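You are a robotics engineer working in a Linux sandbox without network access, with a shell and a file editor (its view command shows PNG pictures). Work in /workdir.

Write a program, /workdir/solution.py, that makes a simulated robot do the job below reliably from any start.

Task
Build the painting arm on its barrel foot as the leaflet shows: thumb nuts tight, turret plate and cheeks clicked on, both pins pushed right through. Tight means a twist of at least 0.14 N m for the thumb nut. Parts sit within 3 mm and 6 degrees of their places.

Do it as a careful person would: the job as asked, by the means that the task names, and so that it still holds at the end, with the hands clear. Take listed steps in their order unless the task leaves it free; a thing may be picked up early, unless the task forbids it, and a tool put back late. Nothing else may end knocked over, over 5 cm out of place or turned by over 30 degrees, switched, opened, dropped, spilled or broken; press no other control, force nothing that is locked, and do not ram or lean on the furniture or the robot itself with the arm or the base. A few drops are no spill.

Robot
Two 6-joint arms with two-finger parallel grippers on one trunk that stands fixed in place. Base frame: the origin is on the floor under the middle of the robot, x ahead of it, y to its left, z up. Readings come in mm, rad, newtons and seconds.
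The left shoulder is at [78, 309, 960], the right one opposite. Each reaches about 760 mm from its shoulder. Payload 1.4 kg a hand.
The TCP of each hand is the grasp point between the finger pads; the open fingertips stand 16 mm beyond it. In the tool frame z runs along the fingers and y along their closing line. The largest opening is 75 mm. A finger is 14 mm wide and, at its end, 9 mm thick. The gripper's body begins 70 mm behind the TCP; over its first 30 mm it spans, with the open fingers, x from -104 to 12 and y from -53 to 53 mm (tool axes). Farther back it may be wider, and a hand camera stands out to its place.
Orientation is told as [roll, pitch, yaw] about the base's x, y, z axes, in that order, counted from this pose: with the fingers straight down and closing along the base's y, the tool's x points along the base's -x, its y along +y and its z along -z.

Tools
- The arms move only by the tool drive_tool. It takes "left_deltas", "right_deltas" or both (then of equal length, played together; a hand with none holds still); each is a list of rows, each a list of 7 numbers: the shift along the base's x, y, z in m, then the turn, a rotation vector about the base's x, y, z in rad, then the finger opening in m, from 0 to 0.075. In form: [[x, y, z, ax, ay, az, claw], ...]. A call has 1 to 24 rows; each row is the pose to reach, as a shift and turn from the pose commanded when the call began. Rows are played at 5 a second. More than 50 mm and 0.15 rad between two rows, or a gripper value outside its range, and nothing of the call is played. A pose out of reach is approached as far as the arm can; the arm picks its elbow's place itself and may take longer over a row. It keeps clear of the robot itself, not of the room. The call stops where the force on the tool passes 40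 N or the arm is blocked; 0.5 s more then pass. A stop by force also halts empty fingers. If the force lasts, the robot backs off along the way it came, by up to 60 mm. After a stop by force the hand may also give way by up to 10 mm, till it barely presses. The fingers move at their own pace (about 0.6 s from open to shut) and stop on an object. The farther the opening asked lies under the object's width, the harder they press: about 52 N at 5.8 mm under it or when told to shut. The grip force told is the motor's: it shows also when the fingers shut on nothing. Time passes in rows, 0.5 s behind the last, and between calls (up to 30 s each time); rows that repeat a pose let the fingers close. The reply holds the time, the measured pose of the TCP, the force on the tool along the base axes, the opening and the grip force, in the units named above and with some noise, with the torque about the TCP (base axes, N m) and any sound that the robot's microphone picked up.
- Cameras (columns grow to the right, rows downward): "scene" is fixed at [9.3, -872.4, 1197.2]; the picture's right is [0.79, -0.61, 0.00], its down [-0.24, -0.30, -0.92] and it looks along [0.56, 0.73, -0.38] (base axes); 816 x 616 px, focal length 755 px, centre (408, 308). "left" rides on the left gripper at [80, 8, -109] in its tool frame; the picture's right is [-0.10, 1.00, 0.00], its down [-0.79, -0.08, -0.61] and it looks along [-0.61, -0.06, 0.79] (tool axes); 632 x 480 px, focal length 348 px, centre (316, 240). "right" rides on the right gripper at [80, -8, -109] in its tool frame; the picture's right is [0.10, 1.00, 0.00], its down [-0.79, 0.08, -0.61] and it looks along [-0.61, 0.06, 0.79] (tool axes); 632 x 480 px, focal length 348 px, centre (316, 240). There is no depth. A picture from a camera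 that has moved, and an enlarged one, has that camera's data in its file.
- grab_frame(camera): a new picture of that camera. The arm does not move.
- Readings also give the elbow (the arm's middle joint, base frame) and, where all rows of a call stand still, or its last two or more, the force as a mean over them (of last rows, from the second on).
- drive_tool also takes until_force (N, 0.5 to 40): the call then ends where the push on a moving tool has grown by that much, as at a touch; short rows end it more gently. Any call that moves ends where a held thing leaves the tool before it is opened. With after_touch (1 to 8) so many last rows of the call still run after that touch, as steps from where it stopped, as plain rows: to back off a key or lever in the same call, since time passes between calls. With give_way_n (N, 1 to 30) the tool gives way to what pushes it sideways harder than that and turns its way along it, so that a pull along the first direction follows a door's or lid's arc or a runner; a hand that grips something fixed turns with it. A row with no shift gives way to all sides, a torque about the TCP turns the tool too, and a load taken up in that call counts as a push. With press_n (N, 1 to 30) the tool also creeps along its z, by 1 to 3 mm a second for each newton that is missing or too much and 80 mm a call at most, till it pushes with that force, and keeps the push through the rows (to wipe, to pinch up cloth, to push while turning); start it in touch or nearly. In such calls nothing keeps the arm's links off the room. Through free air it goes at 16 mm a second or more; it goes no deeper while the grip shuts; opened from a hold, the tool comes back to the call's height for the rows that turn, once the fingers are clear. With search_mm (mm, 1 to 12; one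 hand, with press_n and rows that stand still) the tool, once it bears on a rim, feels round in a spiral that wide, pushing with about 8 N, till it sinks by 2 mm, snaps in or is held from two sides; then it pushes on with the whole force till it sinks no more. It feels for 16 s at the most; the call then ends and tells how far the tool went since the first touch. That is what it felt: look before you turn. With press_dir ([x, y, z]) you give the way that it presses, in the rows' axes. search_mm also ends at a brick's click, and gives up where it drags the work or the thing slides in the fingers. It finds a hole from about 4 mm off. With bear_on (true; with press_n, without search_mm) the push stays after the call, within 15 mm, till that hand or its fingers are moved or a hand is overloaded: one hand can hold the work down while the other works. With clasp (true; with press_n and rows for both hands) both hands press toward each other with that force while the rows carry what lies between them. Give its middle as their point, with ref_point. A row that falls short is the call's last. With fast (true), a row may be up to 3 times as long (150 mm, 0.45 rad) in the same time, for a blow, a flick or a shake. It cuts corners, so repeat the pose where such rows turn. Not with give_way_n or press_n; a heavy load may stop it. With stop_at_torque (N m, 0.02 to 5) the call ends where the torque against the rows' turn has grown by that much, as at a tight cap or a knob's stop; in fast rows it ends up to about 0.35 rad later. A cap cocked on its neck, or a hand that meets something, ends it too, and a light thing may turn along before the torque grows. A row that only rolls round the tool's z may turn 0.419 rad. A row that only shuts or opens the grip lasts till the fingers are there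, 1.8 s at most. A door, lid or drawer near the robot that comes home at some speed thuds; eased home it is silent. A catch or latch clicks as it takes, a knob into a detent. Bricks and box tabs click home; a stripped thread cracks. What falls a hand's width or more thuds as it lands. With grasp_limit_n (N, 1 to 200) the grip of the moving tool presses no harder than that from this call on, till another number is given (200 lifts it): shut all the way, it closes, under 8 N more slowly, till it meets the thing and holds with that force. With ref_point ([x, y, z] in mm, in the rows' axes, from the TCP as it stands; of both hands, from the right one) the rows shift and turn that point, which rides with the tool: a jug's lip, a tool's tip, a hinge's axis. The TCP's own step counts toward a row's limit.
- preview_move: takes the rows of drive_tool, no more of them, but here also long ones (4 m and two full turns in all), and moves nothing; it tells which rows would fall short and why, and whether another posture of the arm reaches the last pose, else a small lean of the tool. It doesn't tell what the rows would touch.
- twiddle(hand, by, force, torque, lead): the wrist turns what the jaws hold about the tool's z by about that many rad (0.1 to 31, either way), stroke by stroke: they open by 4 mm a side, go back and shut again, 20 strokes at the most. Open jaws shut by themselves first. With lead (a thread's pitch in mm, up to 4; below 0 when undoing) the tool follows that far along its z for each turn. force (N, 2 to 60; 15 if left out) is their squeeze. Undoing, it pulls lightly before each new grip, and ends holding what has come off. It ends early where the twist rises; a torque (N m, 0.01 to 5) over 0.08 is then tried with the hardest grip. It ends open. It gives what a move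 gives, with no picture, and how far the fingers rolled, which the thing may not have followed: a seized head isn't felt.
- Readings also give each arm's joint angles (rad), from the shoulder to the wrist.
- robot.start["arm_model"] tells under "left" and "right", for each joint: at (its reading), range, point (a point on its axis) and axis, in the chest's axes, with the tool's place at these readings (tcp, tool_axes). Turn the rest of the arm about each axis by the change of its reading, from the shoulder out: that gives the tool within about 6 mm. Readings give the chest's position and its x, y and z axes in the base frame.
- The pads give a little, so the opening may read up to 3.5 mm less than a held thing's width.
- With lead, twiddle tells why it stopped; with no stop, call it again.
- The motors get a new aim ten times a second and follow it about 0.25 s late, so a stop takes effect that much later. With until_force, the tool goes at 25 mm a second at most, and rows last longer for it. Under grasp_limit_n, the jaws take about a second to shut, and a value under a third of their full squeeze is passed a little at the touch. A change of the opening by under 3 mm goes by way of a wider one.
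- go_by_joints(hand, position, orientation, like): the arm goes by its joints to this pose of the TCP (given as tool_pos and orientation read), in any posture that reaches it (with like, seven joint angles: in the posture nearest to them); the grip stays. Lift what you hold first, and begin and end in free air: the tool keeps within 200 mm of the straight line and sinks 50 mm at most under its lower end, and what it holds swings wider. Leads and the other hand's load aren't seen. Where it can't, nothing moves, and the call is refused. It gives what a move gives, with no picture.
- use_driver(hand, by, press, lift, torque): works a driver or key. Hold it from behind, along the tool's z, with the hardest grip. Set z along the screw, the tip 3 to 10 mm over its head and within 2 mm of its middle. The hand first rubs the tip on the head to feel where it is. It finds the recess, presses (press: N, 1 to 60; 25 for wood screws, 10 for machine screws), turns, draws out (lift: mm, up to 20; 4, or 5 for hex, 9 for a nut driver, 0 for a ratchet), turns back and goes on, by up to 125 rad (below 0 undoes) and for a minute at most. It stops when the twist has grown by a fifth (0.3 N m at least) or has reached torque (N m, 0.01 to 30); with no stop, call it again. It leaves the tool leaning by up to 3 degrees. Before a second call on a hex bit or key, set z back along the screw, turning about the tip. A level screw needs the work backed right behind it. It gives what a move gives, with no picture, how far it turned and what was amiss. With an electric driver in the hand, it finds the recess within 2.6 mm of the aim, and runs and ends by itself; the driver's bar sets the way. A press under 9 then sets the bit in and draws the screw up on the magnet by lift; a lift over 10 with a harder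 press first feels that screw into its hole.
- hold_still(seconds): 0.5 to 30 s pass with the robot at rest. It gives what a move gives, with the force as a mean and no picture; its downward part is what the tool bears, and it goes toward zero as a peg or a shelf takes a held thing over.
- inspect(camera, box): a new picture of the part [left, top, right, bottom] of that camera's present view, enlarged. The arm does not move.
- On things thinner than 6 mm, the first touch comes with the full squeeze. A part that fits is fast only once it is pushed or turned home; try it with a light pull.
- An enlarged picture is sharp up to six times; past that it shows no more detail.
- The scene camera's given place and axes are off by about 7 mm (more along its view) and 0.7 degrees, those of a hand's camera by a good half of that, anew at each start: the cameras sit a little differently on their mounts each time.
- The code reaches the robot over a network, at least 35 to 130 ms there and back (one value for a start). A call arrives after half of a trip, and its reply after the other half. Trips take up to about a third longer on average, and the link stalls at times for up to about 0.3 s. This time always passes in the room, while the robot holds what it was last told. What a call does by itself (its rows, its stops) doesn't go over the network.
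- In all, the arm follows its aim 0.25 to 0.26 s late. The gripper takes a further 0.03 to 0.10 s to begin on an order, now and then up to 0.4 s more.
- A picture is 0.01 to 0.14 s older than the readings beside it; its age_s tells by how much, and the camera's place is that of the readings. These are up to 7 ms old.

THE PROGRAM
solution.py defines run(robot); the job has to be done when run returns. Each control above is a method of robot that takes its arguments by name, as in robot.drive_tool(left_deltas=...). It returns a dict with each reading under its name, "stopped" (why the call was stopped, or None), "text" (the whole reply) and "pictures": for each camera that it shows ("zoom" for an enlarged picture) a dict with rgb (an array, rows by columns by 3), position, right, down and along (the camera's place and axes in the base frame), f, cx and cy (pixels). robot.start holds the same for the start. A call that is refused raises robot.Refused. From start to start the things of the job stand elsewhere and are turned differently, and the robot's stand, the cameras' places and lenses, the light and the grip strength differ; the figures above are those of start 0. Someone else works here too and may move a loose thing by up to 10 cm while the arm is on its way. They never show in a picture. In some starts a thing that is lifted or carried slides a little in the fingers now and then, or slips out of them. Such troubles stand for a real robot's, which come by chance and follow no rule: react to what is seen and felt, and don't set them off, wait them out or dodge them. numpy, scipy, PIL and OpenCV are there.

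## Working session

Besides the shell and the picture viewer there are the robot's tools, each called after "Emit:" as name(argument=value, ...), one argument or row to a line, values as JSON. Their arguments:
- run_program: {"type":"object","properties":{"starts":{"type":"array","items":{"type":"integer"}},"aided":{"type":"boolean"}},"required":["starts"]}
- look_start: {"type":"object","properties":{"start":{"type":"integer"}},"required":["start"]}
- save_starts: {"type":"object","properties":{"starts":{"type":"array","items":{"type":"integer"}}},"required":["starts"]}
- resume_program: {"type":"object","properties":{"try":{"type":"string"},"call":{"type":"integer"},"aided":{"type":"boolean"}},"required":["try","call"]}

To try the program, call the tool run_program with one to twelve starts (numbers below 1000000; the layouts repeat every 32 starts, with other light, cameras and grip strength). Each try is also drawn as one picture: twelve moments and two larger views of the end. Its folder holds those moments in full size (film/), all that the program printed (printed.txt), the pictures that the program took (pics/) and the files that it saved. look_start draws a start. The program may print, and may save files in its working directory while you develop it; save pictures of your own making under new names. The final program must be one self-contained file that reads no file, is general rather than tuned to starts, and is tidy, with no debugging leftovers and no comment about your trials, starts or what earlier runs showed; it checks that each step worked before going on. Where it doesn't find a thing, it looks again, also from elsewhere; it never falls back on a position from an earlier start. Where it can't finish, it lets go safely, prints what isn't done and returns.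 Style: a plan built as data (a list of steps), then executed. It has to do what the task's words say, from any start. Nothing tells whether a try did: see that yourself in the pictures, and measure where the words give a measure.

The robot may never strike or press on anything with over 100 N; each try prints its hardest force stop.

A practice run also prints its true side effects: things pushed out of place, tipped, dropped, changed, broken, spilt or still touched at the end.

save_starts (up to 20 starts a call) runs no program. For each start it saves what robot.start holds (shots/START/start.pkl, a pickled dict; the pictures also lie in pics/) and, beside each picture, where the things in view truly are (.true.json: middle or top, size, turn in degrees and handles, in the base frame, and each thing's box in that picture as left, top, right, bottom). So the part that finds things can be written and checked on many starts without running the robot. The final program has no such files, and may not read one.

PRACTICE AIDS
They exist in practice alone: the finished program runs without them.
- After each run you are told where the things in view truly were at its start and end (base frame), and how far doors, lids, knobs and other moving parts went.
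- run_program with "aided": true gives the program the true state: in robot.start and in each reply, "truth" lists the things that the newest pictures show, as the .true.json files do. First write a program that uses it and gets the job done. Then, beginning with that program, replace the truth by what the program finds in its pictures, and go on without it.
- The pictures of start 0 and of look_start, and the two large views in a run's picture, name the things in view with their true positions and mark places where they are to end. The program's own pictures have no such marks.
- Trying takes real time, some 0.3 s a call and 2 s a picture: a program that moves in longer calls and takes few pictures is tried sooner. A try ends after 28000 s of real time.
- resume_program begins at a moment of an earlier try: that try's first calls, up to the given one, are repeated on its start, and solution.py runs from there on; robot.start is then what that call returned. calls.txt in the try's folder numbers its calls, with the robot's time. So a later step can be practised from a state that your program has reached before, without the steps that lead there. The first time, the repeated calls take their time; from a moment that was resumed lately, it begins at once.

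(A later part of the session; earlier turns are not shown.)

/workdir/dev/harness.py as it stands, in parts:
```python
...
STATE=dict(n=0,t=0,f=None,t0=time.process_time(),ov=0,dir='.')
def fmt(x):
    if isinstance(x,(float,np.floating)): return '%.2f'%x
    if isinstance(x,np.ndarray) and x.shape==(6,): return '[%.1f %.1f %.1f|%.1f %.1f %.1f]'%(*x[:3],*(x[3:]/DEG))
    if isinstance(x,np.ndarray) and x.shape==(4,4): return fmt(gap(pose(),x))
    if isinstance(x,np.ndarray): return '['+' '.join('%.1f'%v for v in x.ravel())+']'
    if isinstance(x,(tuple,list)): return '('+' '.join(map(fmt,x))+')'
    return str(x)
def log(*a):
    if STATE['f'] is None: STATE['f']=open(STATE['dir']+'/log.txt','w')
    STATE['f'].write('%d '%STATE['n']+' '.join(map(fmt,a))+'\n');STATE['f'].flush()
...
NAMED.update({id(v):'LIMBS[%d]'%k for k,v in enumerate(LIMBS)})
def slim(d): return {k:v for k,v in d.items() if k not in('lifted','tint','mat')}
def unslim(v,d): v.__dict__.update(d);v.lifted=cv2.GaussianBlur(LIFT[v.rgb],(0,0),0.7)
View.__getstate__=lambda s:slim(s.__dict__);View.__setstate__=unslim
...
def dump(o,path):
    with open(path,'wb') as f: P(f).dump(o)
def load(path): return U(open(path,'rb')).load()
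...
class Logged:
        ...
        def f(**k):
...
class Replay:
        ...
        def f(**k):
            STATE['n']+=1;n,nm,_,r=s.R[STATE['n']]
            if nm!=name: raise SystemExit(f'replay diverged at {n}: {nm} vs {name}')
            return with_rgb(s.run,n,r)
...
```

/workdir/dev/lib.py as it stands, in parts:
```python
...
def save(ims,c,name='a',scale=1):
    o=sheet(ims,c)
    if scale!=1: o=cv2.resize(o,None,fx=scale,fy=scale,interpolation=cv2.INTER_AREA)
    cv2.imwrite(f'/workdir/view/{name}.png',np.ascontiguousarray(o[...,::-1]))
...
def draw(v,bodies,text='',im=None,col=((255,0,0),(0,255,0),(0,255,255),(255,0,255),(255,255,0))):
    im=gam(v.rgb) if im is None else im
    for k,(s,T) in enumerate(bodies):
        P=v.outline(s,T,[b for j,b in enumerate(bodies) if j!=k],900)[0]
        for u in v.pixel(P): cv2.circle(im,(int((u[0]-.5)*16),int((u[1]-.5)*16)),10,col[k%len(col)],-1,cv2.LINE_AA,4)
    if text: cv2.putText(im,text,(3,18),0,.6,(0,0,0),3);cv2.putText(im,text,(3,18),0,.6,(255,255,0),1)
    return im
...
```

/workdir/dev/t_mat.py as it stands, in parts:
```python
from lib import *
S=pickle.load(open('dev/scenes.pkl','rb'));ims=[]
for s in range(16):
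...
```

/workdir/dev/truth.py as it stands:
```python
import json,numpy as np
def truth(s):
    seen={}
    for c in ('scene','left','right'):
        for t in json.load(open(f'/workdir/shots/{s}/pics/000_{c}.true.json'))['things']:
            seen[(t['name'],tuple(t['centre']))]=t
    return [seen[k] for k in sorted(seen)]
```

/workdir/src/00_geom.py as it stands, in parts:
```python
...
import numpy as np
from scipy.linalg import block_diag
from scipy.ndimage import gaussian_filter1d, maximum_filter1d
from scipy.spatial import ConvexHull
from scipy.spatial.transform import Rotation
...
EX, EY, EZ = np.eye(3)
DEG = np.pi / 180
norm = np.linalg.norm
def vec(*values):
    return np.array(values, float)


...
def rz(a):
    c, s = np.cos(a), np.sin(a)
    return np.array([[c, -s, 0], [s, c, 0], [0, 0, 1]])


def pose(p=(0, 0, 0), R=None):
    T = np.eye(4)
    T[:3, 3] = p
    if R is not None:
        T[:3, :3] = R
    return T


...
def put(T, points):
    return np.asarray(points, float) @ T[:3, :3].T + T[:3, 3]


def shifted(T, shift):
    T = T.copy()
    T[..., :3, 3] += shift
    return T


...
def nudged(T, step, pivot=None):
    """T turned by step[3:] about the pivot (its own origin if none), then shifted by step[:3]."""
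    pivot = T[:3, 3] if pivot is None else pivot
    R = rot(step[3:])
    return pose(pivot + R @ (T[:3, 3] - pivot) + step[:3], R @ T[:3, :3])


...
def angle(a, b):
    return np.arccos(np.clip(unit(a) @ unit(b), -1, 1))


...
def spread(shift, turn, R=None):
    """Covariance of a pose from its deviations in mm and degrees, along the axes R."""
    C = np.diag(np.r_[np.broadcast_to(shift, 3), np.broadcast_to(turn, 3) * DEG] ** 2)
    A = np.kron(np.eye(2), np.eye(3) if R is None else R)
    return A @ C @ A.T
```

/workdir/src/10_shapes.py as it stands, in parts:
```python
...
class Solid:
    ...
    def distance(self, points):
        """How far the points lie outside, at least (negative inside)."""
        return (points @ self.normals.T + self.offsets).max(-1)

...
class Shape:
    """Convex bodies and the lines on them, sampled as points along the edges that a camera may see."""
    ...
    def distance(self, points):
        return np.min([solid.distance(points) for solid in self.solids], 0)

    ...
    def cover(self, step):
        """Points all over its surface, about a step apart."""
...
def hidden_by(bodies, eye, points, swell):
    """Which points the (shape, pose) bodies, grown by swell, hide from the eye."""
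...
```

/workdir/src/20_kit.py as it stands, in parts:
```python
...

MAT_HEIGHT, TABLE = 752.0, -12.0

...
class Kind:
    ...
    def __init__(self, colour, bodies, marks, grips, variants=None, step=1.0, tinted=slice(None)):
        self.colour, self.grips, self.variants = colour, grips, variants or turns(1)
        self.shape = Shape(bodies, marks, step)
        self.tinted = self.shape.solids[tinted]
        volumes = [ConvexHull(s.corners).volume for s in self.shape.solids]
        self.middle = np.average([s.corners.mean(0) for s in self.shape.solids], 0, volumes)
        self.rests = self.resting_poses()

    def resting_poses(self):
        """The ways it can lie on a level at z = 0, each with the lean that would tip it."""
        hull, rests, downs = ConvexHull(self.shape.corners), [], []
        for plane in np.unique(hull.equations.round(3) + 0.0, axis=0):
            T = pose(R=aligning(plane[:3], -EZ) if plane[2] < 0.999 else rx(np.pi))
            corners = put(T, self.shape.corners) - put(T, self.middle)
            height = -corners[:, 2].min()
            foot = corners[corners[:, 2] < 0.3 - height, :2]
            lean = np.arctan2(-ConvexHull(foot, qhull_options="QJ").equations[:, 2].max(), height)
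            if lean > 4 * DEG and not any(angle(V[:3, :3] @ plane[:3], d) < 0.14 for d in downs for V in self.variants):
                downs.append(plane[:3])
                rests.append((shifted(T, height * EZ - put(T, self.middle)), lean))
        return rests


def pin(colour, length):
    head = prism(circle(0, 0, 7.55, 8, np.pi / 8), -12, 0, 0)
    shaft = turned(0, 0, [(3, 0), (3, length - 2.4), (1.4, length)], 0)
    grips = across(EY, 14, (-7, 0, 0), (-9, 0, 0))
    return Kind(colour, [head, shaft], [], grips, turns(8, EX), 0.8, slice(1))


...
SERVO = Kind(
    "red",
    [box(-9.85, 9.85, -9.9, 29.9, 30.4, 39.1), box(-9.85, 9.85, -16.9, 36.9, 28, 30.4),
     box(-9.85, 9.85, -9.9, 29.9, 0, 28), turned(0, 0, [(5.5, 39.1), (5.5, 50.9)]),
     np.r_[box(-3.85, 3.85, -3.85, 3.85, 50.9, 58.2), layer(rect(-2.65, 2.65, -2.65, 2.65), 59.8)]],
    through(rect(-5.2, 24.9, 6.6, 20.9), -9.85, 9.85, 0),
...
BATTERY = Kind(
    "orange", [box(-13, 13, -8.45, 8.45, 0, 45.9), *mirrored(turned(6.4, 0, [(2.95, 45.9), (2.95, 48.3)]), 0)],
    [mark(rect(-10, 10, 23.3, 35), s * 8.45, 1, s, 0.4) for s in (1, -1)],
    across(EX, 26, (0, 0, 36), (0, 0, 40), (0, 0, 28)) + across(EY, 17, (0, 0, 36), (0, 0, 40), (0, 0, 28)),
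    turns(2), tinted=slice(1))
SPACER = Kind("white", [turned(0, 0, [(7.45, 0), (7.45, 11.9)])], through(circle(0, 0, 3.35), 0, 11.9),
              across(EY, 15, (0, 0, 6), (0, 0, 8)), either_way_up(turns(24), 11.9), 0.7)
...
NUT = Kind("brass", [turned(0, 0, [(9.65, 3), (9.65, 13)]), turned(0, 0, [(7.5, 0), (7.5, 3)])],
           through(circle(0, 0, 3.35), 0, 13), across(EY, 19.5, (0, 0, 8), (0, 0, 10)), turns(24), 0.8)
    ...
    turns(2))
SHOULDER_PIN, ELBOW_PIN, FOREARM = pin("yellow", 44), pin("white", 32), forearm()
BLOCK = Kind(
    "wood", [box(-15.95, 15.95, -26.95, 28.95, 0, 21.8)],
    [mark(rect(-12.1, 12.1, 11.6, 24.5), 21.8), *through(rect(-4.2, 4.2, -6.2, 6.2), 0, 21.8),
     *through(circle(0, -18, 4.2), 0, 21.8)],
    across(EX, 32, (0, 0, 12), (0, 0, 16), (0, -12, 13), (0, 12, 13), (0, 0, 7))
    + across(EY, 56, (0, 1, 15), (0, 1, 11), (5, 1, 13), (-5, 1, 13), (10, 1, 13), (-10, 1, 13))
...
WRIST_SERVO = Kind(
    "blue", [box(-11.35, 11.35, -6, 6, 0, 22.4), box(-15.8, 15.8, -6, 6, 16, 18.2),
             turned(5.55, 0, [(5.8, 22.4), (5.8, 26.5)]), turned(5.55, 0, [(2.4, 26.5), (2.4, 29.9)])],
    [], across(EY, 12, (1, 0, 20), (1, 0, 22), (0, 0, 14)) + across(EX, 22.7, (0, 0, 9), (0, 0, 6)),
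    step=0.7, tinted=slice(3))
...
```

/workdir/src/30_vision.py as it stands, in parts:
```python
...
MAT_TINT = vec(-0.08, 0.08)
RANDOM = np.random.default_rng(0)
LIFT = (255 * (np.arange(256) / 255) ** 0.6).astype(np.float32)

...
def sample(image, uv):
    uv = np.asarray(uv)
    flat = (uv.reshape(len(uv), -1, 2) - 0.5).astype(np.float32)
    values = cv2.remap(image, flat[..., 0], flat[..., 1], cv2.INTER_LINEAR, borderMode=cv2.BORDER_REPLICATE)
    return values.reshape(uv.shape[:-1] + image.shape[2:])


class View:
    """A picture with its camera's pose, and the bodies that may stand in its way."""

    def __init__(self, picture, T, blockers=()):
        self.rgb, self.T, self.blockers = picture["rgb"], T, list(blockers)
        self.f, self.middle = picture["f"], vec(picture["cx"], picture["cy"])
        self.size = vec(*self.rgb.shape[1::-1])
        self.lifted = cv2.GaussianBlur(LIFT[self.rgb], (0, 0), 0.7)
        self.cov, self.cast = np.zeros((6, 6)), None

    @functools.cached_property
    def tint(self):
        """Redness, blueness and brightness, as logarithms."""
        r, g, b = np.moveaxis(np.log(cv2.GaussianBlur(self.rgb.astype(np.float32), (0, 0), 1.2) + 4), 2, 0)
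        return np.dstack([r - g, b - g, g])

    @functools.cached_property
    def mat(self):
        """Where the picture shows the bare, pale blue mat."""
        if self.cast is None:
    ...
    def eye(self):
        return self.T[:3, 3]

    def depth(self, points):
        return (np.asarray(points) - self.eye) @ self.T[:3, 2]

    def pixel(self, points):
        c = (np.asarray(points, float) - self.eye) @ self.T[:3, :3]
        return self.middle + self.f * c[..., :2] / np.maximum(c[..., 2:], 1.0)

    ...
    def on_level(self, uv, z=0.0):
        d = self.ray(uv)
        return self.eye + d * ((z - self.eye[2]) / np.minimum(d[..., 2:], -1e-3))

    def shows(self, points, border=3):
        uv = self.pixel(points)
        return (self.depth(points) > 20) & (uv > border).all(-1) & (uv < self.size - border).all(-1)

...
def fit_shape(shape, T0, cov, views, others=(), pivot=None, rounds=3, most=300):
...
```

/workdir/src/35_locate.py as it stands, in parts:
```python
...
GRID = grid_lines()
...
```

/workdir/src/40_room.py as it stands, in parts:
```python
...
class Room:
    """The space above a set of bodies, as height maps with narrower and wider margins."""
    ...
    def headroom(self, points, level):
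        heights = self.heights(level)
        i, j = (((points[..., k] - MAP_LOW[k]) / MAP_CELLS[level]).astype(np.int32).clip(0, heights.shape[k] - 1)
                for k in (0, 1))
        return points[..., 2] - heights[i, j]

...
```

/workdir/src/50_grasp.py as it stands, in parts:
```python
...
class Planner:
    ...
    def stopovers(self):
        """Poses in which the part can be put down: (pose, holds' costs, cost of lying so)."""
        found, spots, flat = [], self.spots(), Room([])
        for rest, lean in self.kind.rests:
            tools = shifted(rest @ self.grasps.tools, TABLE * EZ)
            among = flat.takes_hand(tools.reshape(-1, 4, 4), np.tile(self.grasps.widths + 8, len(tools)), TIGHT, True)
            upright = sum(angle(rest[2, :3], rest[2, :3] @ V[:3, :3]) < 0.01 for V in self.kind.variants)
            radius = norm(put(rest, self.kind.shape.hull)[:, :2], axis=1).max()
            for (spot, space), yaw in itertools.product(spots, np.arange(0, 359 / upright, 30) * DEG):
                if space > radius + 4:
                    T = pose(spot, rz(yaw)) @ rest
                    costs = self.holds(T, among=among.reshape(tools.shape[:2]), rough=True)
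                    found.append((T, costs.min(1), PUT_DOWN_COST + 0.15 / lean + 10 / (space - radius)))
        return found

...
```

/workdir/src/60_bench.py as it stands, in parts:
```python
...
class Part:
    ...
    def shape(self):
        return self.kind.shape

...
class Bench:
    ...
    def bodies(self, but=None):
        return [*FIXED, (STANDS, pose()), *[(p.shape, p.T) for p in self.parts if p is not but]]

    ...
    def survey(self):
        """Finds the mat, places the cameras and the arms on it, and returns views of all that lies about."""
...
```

```bash
cd /workdir; cat > src/45_find.py <<'E'
# ---------------------------------------------------------------- finding loose parts

COLOURS = {  # ranges of hue (degrees), saturation and brightness
    "red": ((-25, 8), (0.55, 9), (2.5, 9)), "orange": ((-70, -45), (0.5, 9), (3, 9)),
    "brass": ((-88, -70), (0.5, 9), (3, 9)), "wood": ((-80, -42), (0.13, 0.45), (4.2, 9)),
    "blue": ((90, 130), (0.45, 9), (2.5, 9)), "green": ((-165, -125), (0.45, 9), (3, 9)),
    "pink": ((0, 30), (0.2, 0.5), (4.3, 9)), "dark": ((-180, 180), (0, 0.3), (0, 4.25)),
    "white": ((-180, 180), (0, 0.085), (4.25, 9))}
VOXEL = vec(5, 5, 7)
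SEARCHED = np.stack(np.meshgrid(np.arange(-225, 240, VOXEL[0]), np.arange(-500, 460, VOXEL[1]),
                                np.arange(-7, 50, VOXEL[2]), indexing="ij"), -1)


def coloured(view, colour):
    """Where the view shows the colour. White counts only near edges, for the table is white as well."""
    if colour not in view.masks:
        redness, blueness = np.moveaxis(view.tint[..., :2] - view.colour_cast(), 2, 0)
        values = (np.arctan2(blueness, redness) / DEG, np.hypot(redness, blueness), view.tint[..., 2])
        mask = np.all([(low <= v) & (v <= high) for v, (low, high) in zip(values, COLOURS[colour])], 0)
        if colour == "white":
            reach = np.ones((int(view.f * 9 / norm(view.eye - view.on_level(view.size * (0.5, 0.3)))) | 1,) * 2)
            mask &= cv2.morphologyEx(view.tint[..., 2], cv2.MORPH_GRADIENT, reach) > 0.2
        view.masks[colour] = mask.astype(np.uint8)
    return view.masks[colour]


def open_ground(view, bodies):
    """Where the view is not taken up by the bodies."""
    size = (view.size // 5).astype(int)
    uv = (np.stack(np.meshgrid(*map(np.arange, size)), -1).reshape(-1, 2) + 0.5) * view.size / size
    free = ~hidden_by(view.blockers + bodies, view.eye, view.on_level(uv, 3.0), 2.0)
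    return cv2.resize(free.reshape(size[::-1]).astype(np.uint8), view.rgb.shape[1::-1], interpolation=cv2.INTER_NEAREST)


def blobs(views, bodies, colours):
    """For each colour, the middles of the spaces that most views show in it, the surest first."""
    points = SEARCHED.reshape(-1, 3)
    seen, hits = np.zeros(len(points)), {colour: np.zeros(len(points)) for colour in colours}
    for view in views:
        index = np.flatnonzero(view.shows(points))
        u, v = view.pixel(points[index]).astype(int).T
        weight = open_ground(view, bodies)[v, u] / sum(norm(other.eye - view.eye) < 1 for other in views) ** 0.4
        seen[index] += weight
        for colour in colours:
            hits[colour][index] += weight * coloured(view, colour)[v, u]
    found = {}
    for colour in colours:
        share = (hits[colour] / (seen + 0.5)).reshape(SEARCHED.shape[:3]) * (seen > 1.2).reshape(SEARCHED.shape[:3])
        share, found[colour] = ndimage.gaussian_filter(share, (0.7, 0.7, 0.5), mode="nearest"), []
        while share.max() > 0.25 and len(found[colour]) < 8:
            top = np.unravel_index(share.argmax(), share.shape)
            labels = ndimage.label(share > 0.7 * share.max())[0]
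            blob = (labels == labels[top]) & (norm(SEARCHED - SEARCHED[top], axis=-1) < 40)
            found[colour].append(SEARCHED[blob].mean(0))
            share[ndimage.binary_dilation(blob.any(2), iterations=3)] = 0
    return found


def laid(kind, T, ground):
    """The pose in which the part, let down from T, comes to lie on the ground, and how far it tips."""
    middle = put(T, kind.middle)
    tips = np.array([(a, b, 0) for a in range(-28, 29, 4) for b in range(-28, 29, 4)]) * DEG
    turned_points = (put(T, kind.shape.cover(5)) - middle) @ Rotation.from_rotvec(tips).as_matrix().swapaxes(1, 2)
    heights = -ground.headroom(turned_points + middle * (1, 1, 0), 0).min(1) - MARGINS[0]
    best = (heights + 1.5 * norm(tips, axis=1)).argmin()
    return nudged(T, np.r_[0, 0, heights[best] - middle[2], tips[best]], middle), norm(tips[best])


def lying_doubt(shift, turn, tipped):
    return spread((shift, shift, 0.6 * shift), 0.7 * turn) if tipped else spread((shift, shift, 0.3), (0.4, 0.4, turn))


def colour_match(kind, T, views):
    """How well the views bear out the part's colours at that pose, from 0 to 1."""
    tinted, shares = Shape.inner(kind.tinted), []
    other = [s for s in kind.shape.solids if s not in kind.tinted]
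    for view in views:
        shares.append(sample(coloured(view, kind.colour), view.pixel(put(T, tinted))).mean())
        if kind.colour == "red":
            shares.append(sample(coloured(view, "dark") | coloured(view, "red"),
                                 view.pixel(put(T, Shape.inner(other)))).mean())
    return np.mean(shares)


def clearest(views, bodies, spot, count=4):
    """The views that show the spot in most detail, one for each standpoint."""
    around, chosen = spot + 9 * np.r_[np.eye(3), -np.eye(3)[:2]], []
    for view in sorted(views, key=lambda v: norm(v.eye - spot) / v.f):
        if (view.shows(around, 8).all() and hidden_by(view.blockers + bodies, view.eye, around + 4 * EZ, 0).mean() < 0.5
                and all(norm(view.eye - other.eye) > 30 for other in chosen)):
            chosen.append(view)
    return chosen[:count]


def recognise(kind, spot, views, bodies):
    """The best fit of a part of this kind whose coloured middle is near the spot; None if no view shows it."""
    views, ground, guesses = clearest(views, bodies, spot), Room(bodies), []
    if not views:
        return None
    tinted_middle = Shape.inner(kind.tinted).mean(0)
    for rest, lean in kind.rests:
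        span = 360 / kind.symmetry(rest)
        for yaw in np.arange(0, span - 1, min(30, 900 / kind.shape.radius)) * DEG:
            T = pose(R=rz(yaw)) @ rest
            T = shifted(T, (spot - put(T, tinted_middle)) * (1, 1, 0))
            on_ground, tip = laid(kind, T, ground)
            guesses.append((on_ground, tip > 0))
            if tip > 0:
                guesses += [(T, False), (shifted(T, TABLE * EZ), False)]
    guesses.sort(key=lambda guess: -colour_match(kind, guess[0], views))
    fits = [judged(kind, T, lying_doubt(3.5, 11, tipped), views, bodies, 60, tipped) for T, tipped in guesses[:24]]
    fits = sorted(fits, key=lambda fit: -fit.score)[:3]
    return max((judged(kind, fit.T @ flip, lying_doubt(1.5, 4, fit.tipped), views, bodies, 200, fit.tipped)
                for fit in fits for flip in (kind.flips if fit is fits[0] else kind.flips[:1])), key=lambda fit: fit.score)


def judged(kind, T, cov, views, bodies, most, tipped):
    """A fit whose score takes in the colours, and whether the part would lie so."""
    fit = fit_shape(kind.shape, T, cov, views, bodies, most=most)
    sunk = np.abs(Room(bodies).headroom(put(fit.T, kind.shape.cover(5)), 0).min() + MARGINS[0]) if tipped else 0
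    fit.tipped, fit.score = tipped, fit.score * (0.6 + 0.4 * colour_match(kind, fit.T, views)) - 0.01 * min(sunk, 8)
    return fit


E
python - <<'E'
p='/workdir/src/30_vision.py';s=open(p).read()
s=s.replace("self.cov, self.cast = np.zeros((6, 6)), None","self.cov, self.cast, self.masks = np.zeros((6, 6)), None, {}")
a=s.index('    @functools.cached_property\n    def mat');b=s.index('        bare = ')
s=s[:a]+'''    def colour_cast(self):
        if self.cast is None:
            tints = sample(self.tint, [self.middle, *self.pixel(GRID[0][self.shows(GRID[0])])])
            likely = tints[(tints[:, 2] > 4.1) & (norm(tints[:, :2] - MAT_TINT, axis=1) < 0.15)]
            self.cast = np.median(likely[:, :2], 0) - MAT_TINT if len(likely) > 15 else np.zeros(2)
        return self.cast

    @functools.cached_property
    def mat(self):
        """Where the picture shows the bare, pale blue mat."""
        redness, blueness = np.moveaxis(self.tint[..., :2] - self.colour_cast() - MAT_TINT, 2, 0)
'''+s[b:]
open(p,'w').write(s)
p='/workdir/src/00_geom.py';s=open(p).read()
s=s.replace("from scipy.linalg","from scipy import ndimage\nfrom scipy.linalg").replace("from scipy.ndimage import gaussian_filter1d, maximum_filter1d\n","")
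open(p,'w').write(s)
import re
for p in('/workdir/src/30_vision.py','/workdir/src/35_locate.py'):
    s=open(p).read();s=re.sub(r'(?<![.\w])(gaussian_filter1d|maximum_filter1d)',r'ndimage.\1',s);open(p,'w').write(s)
p='/workdir/src/20_kit.py';s=open(p).read()
s=s.replace('''        self.tinted = self.shape.solids[tinted]
''','''        inside = RANDOM.uniform(self.shape.corners.min(0), self.shape.corners.max(0), (900, 3))
        inside = inside[self.shape.distance(inside) < -0.5][:150]
        in_colour = np.min([solid.distance(inside) for solid in self.shape.solids[tinted]], 0) < 0
        self.tinted, self.untinted = inside[in_colour], inside[~in_colour]
        self.flips = [nudged(pose(), np.r_[0, 0, 0, np.pi * axis], self.shape.centre) for axis in (0 * EX, EX, EY, EZ)]
''')
s=s.replace('''    def resting_poses(self):''','''    def symmetry(self, T):
        """In how many turns about the vertical it looks the same when it lies so."""
        return sum(angle(T[2, :3], T[2, :3] @ V[:3, :3]) < 0.01 for V in self.variants)

    def resting_poses(self):''').replace('pin("yellow"','pin("brass"')
s=s.replace("MAT_HEIGHT, TABLE","RANDOM = np.random.default_rng(0)\nMAT_HEIGHT, TABLE")
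open(p,'w').write(s)
p='/workdir/src/30_vision.py';s=open(p).read();s=s.replace("RANDOM = np.random.default_rng(0)\n","");open(p,'w').write(s)
p='/workdir/src/50_grasp.py';s=open(p).read()
s=s.replace("            upright = sum(angle(rest[2, :3], rest[2, :3] @ V[:3, :3]) < 0.01 for V in self.kind.variants)\n","").replace("359 / upright","359 / self.kind.symmetry(rest)")
open(p,'w').write(s)
p='/workdir/src/45_find.py';s=open(p).read()
a=s.index('    tinted, shares =');b=s.index('    return np.mean(shares)')
s=s[:a]+'''    shares = [sample(coloured(view, kind.colour), view.pixel(put(T, kind.tinted))).mean() for view in views]
    if kind.colour == "red":
        shares += [sample(coloured(view, "dark") | coloured(view, "red"), view.pixel(put(T, kind.untinted))).mean()
                   for view in views]
'''+s[b:]
s=s.replace("Shape.inner(kind.tinted).mean(0)","kind.tinted.mean(0)")
s=s.replace("Room(bodies).headroom","ground.headroom").replace("def judged(kind, T, cov, views, bodies, most","def judged(kind, T, cov, views, ground, most").replace("cov, views, bodies, most=most","cov, views, ground.bodies, most=most").replace("views, bodies, 60","views, ground, 60").replace("views, bodies, 200","views, ground, 200")
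open(p,'w').write(s)
p='/workdir/dev/harness.py';s=open(p).read()
s=s.replace("if k not in('lifted','tint','mat')","if k not in('lifted','tint','mat','masks')").replace("v.__dict__.update(d);","v.__dict__.update(d);v.masks={};")
open(p,'w').write(s)
E
cat > dev/t_find.py <<'E'
from harness import *
from truth import truth
S=pickle.load(open('dev/scenes.pkl','rb'));KN={id(v):k for k,v in vars(lib).items() if isinstance(v,Kind)}
for run in sys.argv[1:]:
    b,V=load(f'runs/{run}/survey.pkl');s=int(run.split('start')[1])%32;O=S[s][0];t0=time.time();b.parts=b.parts[:9]
    kinds=[SERVO,FOREARM,BATTERY,NUT,BLOCK,WRIST_SERVO,SPACER];B=blobs(V[1:],b.bodies(),{k.colour for k in kinds});print('%.1fs'%(time.time()-t0))
    TT=[(t['name'],vec(*t['centre'])-O) for t in truth(s)];ims=[]
    for k in kinds:
        for c in B[k.colour]:
            t0=time.time();f=recognise(k,c,V,b.bodies())
            if f is None: print(KN[id(k)],c,None);continue
            m=put(f.T,k.shape.centre);n,p=min(TT,key=lambda t:norm(t[1]-m))
            print('%-12s'%KN[id(k)],fmt(c),'%.2f sup %d'%(f.score,f.support),n,fmt(m-p),fmt(f.T[2,:3]),f.tipped,'%.1fs'%(time.time()-t0))
E
python dev/t_find.py 009_start3 009_start0
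```

```text
5.1s
SERVO        [-175.1 73.5 32.0] 0.45 sup 331 base servo [0.5 -0.2 0.1] [-0.0 -0.0 1.0] False 3.9s
SERVO        [190.7 -240.4 0.3] 0.12 sup 104 forearm [49.5 -4.4 -9.8] [1.0 0.0 0.0] False 3.4s
SERVO        [233.5 -54.5 39.9] 0.12 sup 114 battery [76.7 -60.9 28.1] [-0.0 0.9 -0.4] False 3.4s
SERVO        [-179.7 107.8 49.0] 0.10 sup 87 base servo [-6.8 20.1 -17.6] [0.0 0.9 -0.4] False 3.5s
SERVO        [144.3 -246.0 36.9] 0.12 sup 100 forearm [3.1 0.6 18.8] [0.0 1.0 0.2] False 3.4s
SERVO        [166.2 -194.4 18.9] 0.04 sup 40 forearm [27.3 43.9 6.5] [0.0 -1.0 0.2] False 3.5s
SERVO        [215.0 -36.2 49.0] 0.10 sup 107 battery [57.3 -49.5 27.9] [0.0 0.9 0.4] False 3.8s
SERVO        [-163.3 42.8 47.4] 0.15 sup 92 base servo [10.4 -23.0 -17.1] [0.0 0.9 -0.4] False 2.8s
FOREARM      [-175.1 73.5 32.0] 0.13 sup 112 base servo [-9.5 2.6 46.4] [-0.0 -1.0 -0.0] False 4.3s
FOREARM      [190.7 -240.4 0.3] 0.49 sup 355 forearm [0.0 0.2 0.1] [-1.0 -0.1 -0.0] True 4.4s
FOREARM      [233.5 -54.5 39.9] 0.08 sup 86 battery [84.7 -118.2 6.8] [-0.0 0.1 1.0] False 4.8s
FOREARM      [-179.7 107.8 49.0] 0.10 sup 93 base servo [-15.3 -18.9 -22.8] [0.0 0.0 -1.0] False 4.5s
FOREARM      [144.3 -246.0 36.9] 0.14 sup 123 forearm [-44.0 10.9 -11.8] [1.0 0.1 -0.0] False 5.1s
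FOREARM      [166.2 -194.4 18.9] 0.09 sup 88 forearm [-20.5 22.5 -0.6] [-0.0 -0.0 1.0] False 4.3s
FOREARM      [215.0 -36.2 49.0] 0.09 sup 98 battery [71.8 -100.3 11.2] [-0.0 0.0 1.0] False 4.5s
FOREARM      [-163.3 42.8 47.4] 0.11 sup 51 base servo [-14.8 14.6 -34.1] [-1.0 0.1 -0.0] False 4.0s
BATTERY      [143.4 13.4 -3.8] 0.52 sup 358 battery [-0.2 0.3 0.4] [0.0 1.0 0.0] False 3.5s
BATTERY      [170.0 4.3 -4.0] 0.21 sup 161 battery [11.8 4.5 0.5] [-0.0 -1.0 0.0] False 3.3s
BATTERY      [-163.3 68.3 42.0] 0.13 sup 81 base servo [9.0 -10.3 -6.5] [0.2 0.5 -0.9] True 2.3s
BATTERY      [122.6 34.0 17.4] 0.12 sup 95 battery [-24.6 26.7 16.9] [1.0 0.0 -0.0] False 3.0s
BATTERY      [181.0 403.0 -7.0] 0.10 sup 72 shoulder cheek [107.9 127.5 -27.2] [1.0 0.0 -0.0] False 2.0s
BATTERY      [168.0 381.8 18.2] 0.12 sup 84 shoulder cheek [96.5 103.5 -3.6] [-0.0 -0.0 -1.0] False 1.9s
BATTERY      [203.9 350.0 -4.7] 0.10 sup 91 shoulder cheek [133.1 63.1 -31.4] [0.0 -1.0 0.0] False 2.9s
BATTERY      [216.2 450.8 3.9] 0.12 sup 52 shoulder cheek [153.8 166.8 -16.5] [0.1 0.7 -0.7] True 2.3s
NUT          [194.0 307.4 7.1] 0.14 sup 86 shoulder cheek [124.3 28.3 -18.1] [-0.8 -0.1 0.6] False 4.1s
NUT          [225.4 354.9 13.2] 0.18 sup 122 shoulder cheek [151.4 68.1 -30.5] [1.0 0.1 0.0] False 3.5s
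NUT          [178.2 365.7 23.4] 0.19 sup 89 shoulder cheek [105.8 89.2 -30.4] [-1.0 -0.1 0.0] False 2.2s
NUT          [162.3 440.9 21.4] 0.29 sup 78 shoulder cheek [90.3 166.1 -18.0] [0.8 0.1 0.6] False 1.8s
NUT          [135.8 292.0 40.7] 0.05 sup 41 shoulder cheek [72.7 19.6 -29.9] [-0.8 -0.1 0.6] False 3.3s
NUT          [229.8 392.6 14.6] 0.18 sup 65 shoulder cheek [155.0 110.1 -30.1] [0.8 0.1 0.6] False 1.5s
NUT          [134.1 395.3 39.1] 0.09 sup 54 shoulder cheek [69.8 116.9 -18.2] [0.8 0.1 0.6] False 2.6s
NUT          [203.2 425.3 1.3] 0.27 sup 69 shoulder cheek [127.4 148.4 -30.3] [0.8 0.1 0.6] False 1.5s
BLOCK        [150.9 -363.8 6.4] 0.50 sup 315 wrist block [0.2 -0.4 0.0] [-0.4 -0.0 0.9] True 3.8s
BLOCK        [228.2 -98.4 37.2] 0.18 sup 148 battery [78.8 -112.7 20.1] [0.0 -1.0 -0.0] False 3.2s
BLOCK        [117.0 -319.4 20.2] 0.13 sup 95 wrist block [-31.0 39.6 11.0] [1.0 0.0 -0.0] False 3.7s
BLOCK        [98.7 -354.6 43.1] 0.18 sup 76 upper link [19.3 -30.6 -29.0] [-0.0 1.0 -0.0] False 2.9s
BLOCK        [230.7 -61.4 11.0] 0.11 sup 108 battery [83.1 -69.3 8.2] [1.0 0.0 0.0] False 4.4s
BLOCK        [234.3 41.4 14.0] 0.14 sup 120 battery [91.7 35.9 20.2] [-0.0 -1.0 -0.0] False 3.6s
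BLOCK        [188.9 -416.2 -4.1] 0.09 sup 82 wrist block [31.4 -61.4 -6.0] [-0.0 -0.0 -1.0] False 3.9s
BLOCK        [235.0 -127.0 35.0] 0.15 sup 125 forearm [93.4 120.2 7.9] [-0.0 -1.0 -0.0] False 3.7s
WRIST_SERVO  [-70.4 -260.8 15.9] 0.42 sup 227 wrist servo [-0.1 0.1 0.2] [0.0 -0.0 1.0] False 2.7s
WRIST_SERVO  [-58.8 -312.1 -1.5] 0.34 sup 29 wrist servo [8.6 -48.5 -20.8] [-0.0 1.0 0.0] False 1.2s
WRIST_SERVO [ -48.33 -347.5    -7.  ] None
WRIST_SERVO  [-88.9 -272.8 45.9] 0.07 sup 61 wrist servo [-11.9 -9.4 0.4] [-1.0 0.1 0.0] True 2.5s
WRIST_SERVO  [-78.5 -225.2 24.0] 0.09 sup 69 wrist servo [-11.5 39.7 -0.3] [-0.0 0.0 1.0] False 4.2s
WRIST_SERVO  [234.0 -113.0 32.2] 0.16 sup 180 battery [76.8 -123.6 19.4] [-0.9 -0.0 -0.5] False 3.7s
WRIST_SERVO  [53.5 446.8 47.0] 0.00 sup 4 thumb nut [125.1 111.3 1.8] [0.5 -0.0 -0.9] False 3.7s
WRIST_SERVO  [-55.0 -285.0 14.0] 0.08 sup 58 wrist servo [14.7 -29.2 -8.7] [0.0 -1.0 0.0] False 3.2s
SPACER       [212.3 -36.4 1.7] 0.12 sup 71 battery [55.9 -46.6 -0.7] [1.0 0.1 0.0] False 1.2s
SPACER       [217.3 36.1 3.5] 0.13 sup 78 battery [62.3 26.9 -0.7] [1.0 0.1 0.0] False 1.2s
SPACER       [206.9 -105.4 3.3] 0.10 sup 60 battery [50.3 -114.4 -0.7] [1.0 0.1 0.0] False 1.2s
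SPACER       [223.4 172.4 4.9] 0.10 sup 49 turret plate [156.8 -17.7 -17.7] [-1.0 -0.1 -0.0] False 1.1s
SPACER       [212.6 -157.6 -4.8] 0.18 sup 86 forearm [82.4 82.0 -12.6] [-1.0 0.1 0.0] False 1.0s
SPACER       [221.2 90.0 1.4] 0.14 sup 67 battery [66.9 80.6 -0.7] [1.0 0.1 -0.0] False 1.1s
SPACER       [197.0 124.7 20.8] 0.02 sup 13 battery [41.8 114.7 -0.7] [-1.0 0.1 0.0] False 1.1s
SPACER       [171.9 53.9 35.3] 0.02 sup 17 battery [18.5 39.5 -0.5] [-1.0 0.1 -0.0] False 1.1s
4.8s
SERVO        [-134.1 340.5 17.1] 0.45 sup 233 base servo [-0.2 0.6 -0.1] [-0.0 0.0 1.0] False 2.9s
SERVO        [-17.7 -376.6 1.3] 0.17 sup 130 forearm [49.7 27.2 2.6] [-1.0 -0.0 -0.0] False 3.9s
SERVO        [0.7 -397.6 -3.3] 0.16 sup 137 forearm [55.8 6.9 2.1] [-1.0 0.0 -0.0] False 3.7s
SERVO        [-120.0 381.7 -4.7] 0.13 sup 83 base servo [12.5 23.7 -3.7] [0.0 1.0 0.2] False 2.8s
SERVO        [-32.6 -351.2 39.8] 0.10 sup 92 forearm [30.6 44.6 28.6] [-0.0 -0.9 -0.4] False 3.9s
SERVO        [-80.6 -428.9 49.0] 0.08 sup 54 forearm [-21.7 -23.8 1.3] [-1.0 -0.0 0.0] False 3.0s
SERVO        [-56.5 -370.0 44.2] 0.11 sup 76 forearm [4.4 31.1 1.8] [1.0 -0.0 -0.0] False 3.3s
SERVO        [-46.7 -282.0 44.1] 0.07 sup 76 wrist servo [-8.6 13.7 11.6] [0.0 -1.0 0.2] False 3.6s
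FOREARM      [-134.1 340.5 17.1] 0.15 sup 90 base servo [18.5 48.0 -9.2] [-0.0 0.1 1.0] True 3.8s
FOREARM      [-17.7 -376.6 1.3] 0.61 sup 456 forearm [-0.2 0.7 0.0] [-1.0 0.1 0.0] True 4.3s
FOREARM      [0.7 -397.6 -3.3] 0.55 sup 405 forearm [-0.1 0.8 -0.1] [-1.0 0.1 0.0] False 4.5s
FOREARM      [-120.0 381.7 -4.7] 0.09 sup 57 base servo [6.3 -19.8 -21.8] [-1.0 0.1 0.0] False 3.7s
FOREARM      [-32.6 -351.2 39.8] 0.12 sup 117 forearm [-10.4 14.1 18.8] [-0.2 0.0 1.0] True 5.5s
FOREARM      [-80.6 -428.9 49.0] 0.13 sup 83 forearm [28.3 11.0 -0.1] [1.0 0.1 0.0] False 5.0s
FOREARM      [-56.5 -370.0 44.2] 0.13 sup 81 forearm [-37.2 -2.7 -0.5] [1.0 0.0 0.0] False 5.4s
FOREARM      [-46.7 -282.0 44.1] 0.08 sup 80 wrist servo [34.7 25.5 4.2] [-0.0 0.0 -1.0] False 4.3s
BATTERY      [29.2 295.4 25.7] 0.53 sup 378 battery [0.1 0.3 0.1] [0.0 0.0 1.0] False 2.9s
BATTERY      [-131.4 356.4 35.0] 0.13 sup 93 base servo [4.8 6.3 -6.4] [0.0 0.0 -1.0] False 2.2s
BATTERY      [175.0 385.0 7.0] 0.11 sup 75 battery [153.6 88.1 -12.8] [-0.1 0.6 -0.8] True 2.2s
BATTERY      [11.7 266.7 14.0] 0.12 sup 76 battery [-12.0 -25.6 0.3] [-0.0 0.0 -1.0] False 2.5s
BATTERY      [49.1 317.7 0.6] 0.12 sup 95 battery [19.8 21.1 -10.9] [-1.0 -0.0 -0.0] False 3.8s
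BATTERY      [162.5 455.0 0.0] 0.14 sup 94 battery [143.6 171.2 -27.6] [-0.0 -1.0 0.0] False 2.8s
BATTERY      [56.2 283.1 -1.8] 0.15 sup 118 battery [31.9 -9.1 -23.2] [1.0 -0.0 0.0] False 3.7s
BATTERY      [196.7 390.0 -4.7] 0.09 sup 62 battery [167.3 100.4 -23.3] [1.0 -0.0 -0.0] False 2.1s
NUT          [189.6 302.8 6.8] 0.14 sup 86 turret plate [113.3 112.9 -18.3] [0.1 -0.1 1.0] True 2.6s
NUT          [226.0 339.9 9.7] 0.14 sup 95 battery [192.4 45.4 -26.8] [-1.0 -0.1 -0.0] False 2.5s
NUT          [132.5 312.5 41.6] 0.09 sup 63 battery [117.1 24.6 -14.0] [-0.8 -0.1 0.6] False 2.8s
NUT          [216.2 402.2 7.2] 0.17 sup 70 battery [194.7 114.4 -26.5] [1.0 0.1 0.0] False 2.2s
NUT          [175.1 360.0 22.1] 0.21 sup 94 battery [152.7 68.7 -26.2] [-0.8 -0.1 0.6] False 1.9s
NUT          [174.4 443.3 19.3] 0.23 sup 97 battery [151.3 158.4 -26.0] [-0.8 -0.1 0.6] False 1.9s
NUT          [138.1 402.2 34.9] 0.17 sup 65 battery [124.9 105.0 -14.3] [0.8 0.1 0.6] False 1.8s
NUT          [235.0 455.0 21.0] 0.17 sup 70 battery [203.7 164.8 -26.4] [0.8 0.1 0.6] False 1.9s
BLOCK        [167.1 47.5 2.0] 0.62 sup 420 wrist block [0.5 0.1 -0.1] [0.0 0.0 -1.0] False 3.1s
BLOCK        [210.0 35.0 -4.0] 0.20 sup 161 wrist block [31.9 -10.1 -0.2] [0.0 0.0 1.0] False 3.1s
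BLOCK        [231.1 -233.4 38.7] 0.09 sup 74 upper link [154.3 82.7 -41.0] [0.0 1.0 0.0] False 3.1s
BLOCK        [125.9 73.9 27.4] 0.08 sup 66 wrist block [-52.4 30.1 24.0] [-0.6 0.8 -0.0] True 3.6s
BLOCK        [235.0 -263.8 47.2] 0.07 sup 70 upper link [156.2 62.9 -40.8] [-0.0 1.0 0.0] False 3.0s
BLOCK        [218.1 -278.5 47.4] 0.06 sup 66 upper link [134.8 48.4 -41.1] [-0.0 1.0 -0.0] False 3.9s
BLOCK        [142.4 16.0 22.7] 0.09 sup 72 wrist block [-27.2 -24.0 16.8] [-1.0 0.0 0.0] False 3.5s
BLOCK        [208.3 -145.0 46.7] 0.05 sup 48 wrist block [31.7 -191.7 16.8] [-0.0 1.0 -0.0] False 4.3s
WRIST_SERVO  [-30.9 -295.7 16.1] 0.46 sup 371 wrist servo [0.2 0.1 -0.1] [-0.0 0.0 1.0] False 4.1s
WRIST_SERVO [ -15. -315.   -7.] None
WRIST_SERVO  [-67.1 -329.8 40.4] 0.16 sup 81 pink wrist brush [12.5 -18.2 10.0] [-1.0 0.0 -0.2] True 1.8s
WRIST_SERVO  [-40.4 -268.3 31.5] 0.06 sup 67 wrist servo [-11.9 25.8 0.5] [0.9 0.0 -0.5] False 3.8s
WRIST_SERVO  [75.3 437.4 45.8] 0.02 sup 17 battery [52.9 140.9 -24.2] [0.5 0.0 -0.9] False 2.6s
WRIST_SERVO  [16.0 435.3 46.3] 0.01 sup 5 thumb nut [70.1 119.7 -6.2] [0.5 -0.0 -0.9] False 2.9s
SPACER       [221.1 -23.8 20.4] 0.01 sup 12 wrist block [44.6 -67.8 -3.6] [1.0 0.1 0.0] False 1.5s
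SPACER       [221.8 -96.6 16.6] 0.02 sup 11 wrist block [43.6 -143.9 -3.6] [-1.0 -0.1 -0.0] False 1.7s
SPACER       [221.6 -158.5 16.7] 0.02 sup 20 wrist block [55.7 -204.3 -3.3] [1.0 0.1 -0.0] False 1.9s
SPACER       [181.2 -68.4 44.4] 0.00 sup 3 wrist block [5.6 -114.9 -3.5] [1.0 -0.1 -0.0] False 2.0s
SPACER       [224.3 -244.2 16.7] 0.08 sup 42 upper link [153.4 79.0 -61.4] [-1.0 0.1 0.0] False 1.7s
SPACER       [180.7 -129.7 43.3] 0.01 sup 5 wrist block [7.6 -172.9 -3.6] [1.0 -0.1 0.0] False 1.6s
SPACER       [223.3 45.3 19.2] 0.10 sup 60 wrist block [46.8 1.5 -3.6] [-1.0 0.1 0.0] False 1.7s
SPACER       [230.6 -307.5 12.2] 0.11 sup 70 upper link [159.4 4.5 -61.5] [-1.0 -0.1 -0.0] False 1.7s
```

```bash
cd /workdir; python - <<'E'
p='/workdir/src/45_find.py';s=open(p).read()
a=s.index('def blobs');b=s.index('def laid')
s=s[:a]+'''def blobs(views, bodies, colours):
    """For each colour, the middles of the small spaces that most views show in it, the surest first."""
    points = SEARCHED.reshape(-1, 3)
    seen, hits = np.zeros(len(points)), {colour: np.zeros(len(points)) for colour in colours}
    for view in views:
        index = np.flatnonzero(view.shows(points))
        u, v = view.pixel(points[index]).astype(int).T
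        weight = open_ground(view, bodies)[v, u] / sum(norm(other.eye - view.eye) < 1 for other in views) ** 0.4
        seen[index] += weight
        for colour in colours:
            hits[colour][index] += weight * coloured(view, colour)[v, u]
    found = {}
    for colour in colours:
        share = (hits[colour] / (seen + 0.5) * (seen > 1.2)).reshape(SEARCHED.shape[:3])
        share = ndimage.gaussian_filter(share, (0.7, 0.7, 0.5), mode="nearest")
        share -= ndimage.grey_opening(share, (13, 13, 1) if colour in ("wood", "green") else (8, 8, 1))
        share *= np.where(SEARCHED[..., 0] > (240 if colour == "red" else 192), 0.5, 1) - SEARCHED[..., 2] / 250
        found[colour] = []
        while share.max() > 0.15 and len(found[colour]) < 14:
            top = np.unravel_index(share.argmax(), share.shape)
            labels = ndimage.label(share > 0.7 * share.max())[0]
            blob = (labels == labels[top]) & (norm(SEARCHED - SEARCHED[top], axis=-1) < 40)
            found[colour].append(SEARCHED[blob].mean(0))
            share[ndimage.binary_dilation(blob.any(2), iterations=3)] = 0
    return found


'''+s[b:]
s=s.replace("    fit.tipped, fit.score = tipped, fit.score * (0.6 + 0.4 * colour_match(kind, fit.T, views)) - 0.01 * min(sunk, 8)\n",
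"    fit.score *= (0.6 + 0.4 * colour_match(kind, fit.T, views)) * fit.support / (fit.support + 0.1 * most)\n    fit.tipped, fit.score = tipped, fit.score - 0.01 * min(sunk, 8)\n")
open(p,'w').write(s)
p='/workdir/src/60_bench.py';s=open(p).read()
s=s.rstrip()+'''

    def find(self, kinds, views):
        """Looks in the views for a loose part of each of the kinds; returns the kinds that it didn't find."""
        spots, missing = blobs(views, self.bodies() + [(CLOTH, pose())], {kind.colour for kind in kinds}), []
        tried = {kind: [] for kind in kinds}
        for kind in kinds:
            best = None
            for spot in spots[kind.colour]:
                taken = any(p.shape.distance(put(inv(p.T), [spot]))[0] < 4 for p in self.parts)
                if not taken and not (best and best.score > 0.36):
                    fit = recognise(kind, spot, views, self.bodies())
                    log("find", kind.colour, spot, fit and (fit.score, fit.support, fit.T))  # DEV
                    best = fit if fit and (not best or fit.score > best.score) else best
            if best and best.score > 0.27:
                self.parts.append(Part(kind, best.T, 4 * best.cov + lying_doubt(0.5, 1, best.tipped)))
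            else:
                missing.append(kind)
        return missing


'''
s=s.replace("        tried = {kind: [] for kind in kinds}\n","")
open(p,'w').write(s)
E
cat > dev/t_find.py <<'E'
from harness import *
from truth import truth
S=pickle.load(open('dev/scenes.pkl','rb'));KN={id(v):k for k,v in vars(lib).items() if isinstance(v,Kind)};STATE['dir']='view';ims=[]
for run in sys.argv[1:]:
    b,V=load(f'runs/{run}/survey.pkl');s=int(run.split('start')[1])%32;O=S[s][0];t0=time.time();b.parts=b.parts[:9]
    miss=b.find([SERVO,FOREARM,BATTERY,NUT,NUT,BLOCK,WRIST_SERVO,SPACER,SPACER],V[1:]);o=''
    TT=[(t['name'],vec(*t['centre'])-O) for t in truth(s)]
    for p in b.parts[9:]:
        n,c=min(TT,key=lambda t:norm(t[1]-p.centre));o+=' %s:%.0f%s'%(KN[id(p.kind)][:5],norm(c-p.centre),'' if p.T[2,2]>.99 else '(%d)'%(angle(p.T[:3,2],EZ)/DEG))
        v=clearest(V,b.bodies(p),p.centre)[0];u=v.pixel(p.centre);r=v.f*max(p.shape.radius*1.2,22)/v.depth(p.centre)
        w=View(dict(rgb=cv2.warpAffine(v.rgb,np.array([[100/r,0,99.5-(u[0]-.5)*100/r],[0,100/r,99.5-(u[1]-.5)*100/r]]),(200,200),flags=cv2.INTER_CUBIC),f=v.f*100/r,cx=100+(v.middle[0]-u[0])*100/r,cy=100+(v.middle[1]-u[1])*100/r),v.T)
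        ims.append(draw(w,[(p.shape,p.T)],col=((0,255,0),)))
    ims+=[ims[0]*0]*len(miss);print(run,'%.0fs'%(time.time()-t0),o,'MISSING' if miss else '',[KN[id(k)] for k in miss])
    dump(b,f'dev/found_{s}.pkl')
save(ims,9)
E
python dev/t_find.py 009_start3 009_start0; cut -c1-70 view/log.txt | head -30
```

```text
009_start3 138s  SERVO:1 FOREA:0(90) BATTE:1(89) NUT:1(90) NUT:0 WRIST:0 SPACE:0(179) SPACE:70 MISSING ['BLOCK']
009_start0 70s  SERVO:1 FOREA:1(89) BATTE:0 NUT:0 NUT:0 BLOCK:1(179) WRIST:0 SPACE:0(179) SPACE:0(179)  []
0 find red [190.4 -238.8 -0.3] (0.10 102.16 [215.5 -258.9 -1.9|-4.0 -8
0 find red [-174.4 73.1 31.7] (0.43 329.77 [-162.9 68.8 0.2|-0.3 0.1 7
0 find red [190.4 -238.8 -0.3] (0.46 355.19 [155.1 -240.8 5.7|69.2 72.
0 find orange [140.9 12.6 -5.8] (0.50 358.77 [130.0 1.3 -3.7|59.2 83.1
0 find brass [184.1 282.9 -1.6] (0.14 111.62 [173.8 280.7 -6.3|-69.5 -
0 find brass [165.0 314.7 -5.1] (0.19 124.35 [168.9 326.6 -6.1|48.8 41
0 find brass [-70.7 335.4 -3.0] (0.41 210.34 [-71.2 327.0 -2.1|-72.7 6
0 find brass [184.1 282.9 -1.6] (0.14 112.27 [173.7 280.8 -6.3|-69.6 -
0 find brass [165.0 314.7 -5.1] (0.18 120.01 [169.0 326.4 -6.0|36.7 -4
0 find brass [157.6 448.3 0.0] (0.21 95.19 [164.8 443.2 6.4|-14.7 -53.
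0 find brass [-79.5 240.7 7.0] (0.59 318.70 [-79.9 240.0 -0.3|0.1 0.1 
0 find wood [151.2 -364.5 5.5] (0.17 132.08 [151.8 -364.9 9.0|76.8 -16
0 find wood [116.6 -319.6 19.6] (0.13 71.87 [125.9 -318.4 15.8|12.9 -8
0 find wood [100.1 -355.4 41.8] (0.14 80.36 [98.9 -360.3 29.0|-90.3 -0
0 find wood [185.6 -414.9 -3.0] (0.07 82.59 [182.4 -422.3 9.9|-180.0 0
0 find wood [152.1 9.6 11.7] (0.10 123.50 [157.5 7.9 26.8|-146.0 105.1
0 find wood [122.9 -297.9 30.9] (0.07 85.14 [119.6 -297.0 15.9|0.4 90.
0 find wood [157.5 -411.2 -5.2] (0.02 36.43 [149.3 -416.5 -12.0|0.0 -0
0 find wood [231.7 -65.0 8.2] (0.13 131.91 [231.1 -64.5 4.4|125.1 -5.0
0 find wood [142.0 -398.0 -4.2] (0.01 23.98 [143.3 -395.7 9.8|-63.9 -1
0 find wood [230.0 -114.7 6.2] (0.14 130.21 [241.5 -104.7 17.2|-67.6 -
0 find wood [186.9 -81.9 35.0] (0.03 43.42 [192.4 -95.5 14.9|11.9 -121
0 find wood [155.0 317.5 -7.0] (0.06 79.09 [161.5 303.5 4.1|-87.0 55.8
0 find wood [156.7 398.3 -7.0] (0.06 59.89 [156.9 396.4 9.8|7.4 179.8 
0 find wood [184.1 -34.4 38.1] (0.03 40.09 [180.0 -24.2 14.8|88.6 -18.
0 find blue [-69.3 -261.6 13.4] (0.38 227.91 [-69.0 -261.9 0.3|0.0 -0.
0 find white [139.7 428.2 -2.0] (0.08 51.50 [137.7 435.3 -4.5|90.4 -47
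0 find white [-120.7 139.3 9.0] (0.59 334.58 [-121.0 139.3 12.0|1.5 -1
0 find white [139.7 428.2 -2.0] (0.09 71.65 [151.1 434.1 -4.4|60.9 -71
0 find white [162.9 286.4 -7.0] (0.09 67.06 [160.4 290.7 -4.8|41.2 84.
```

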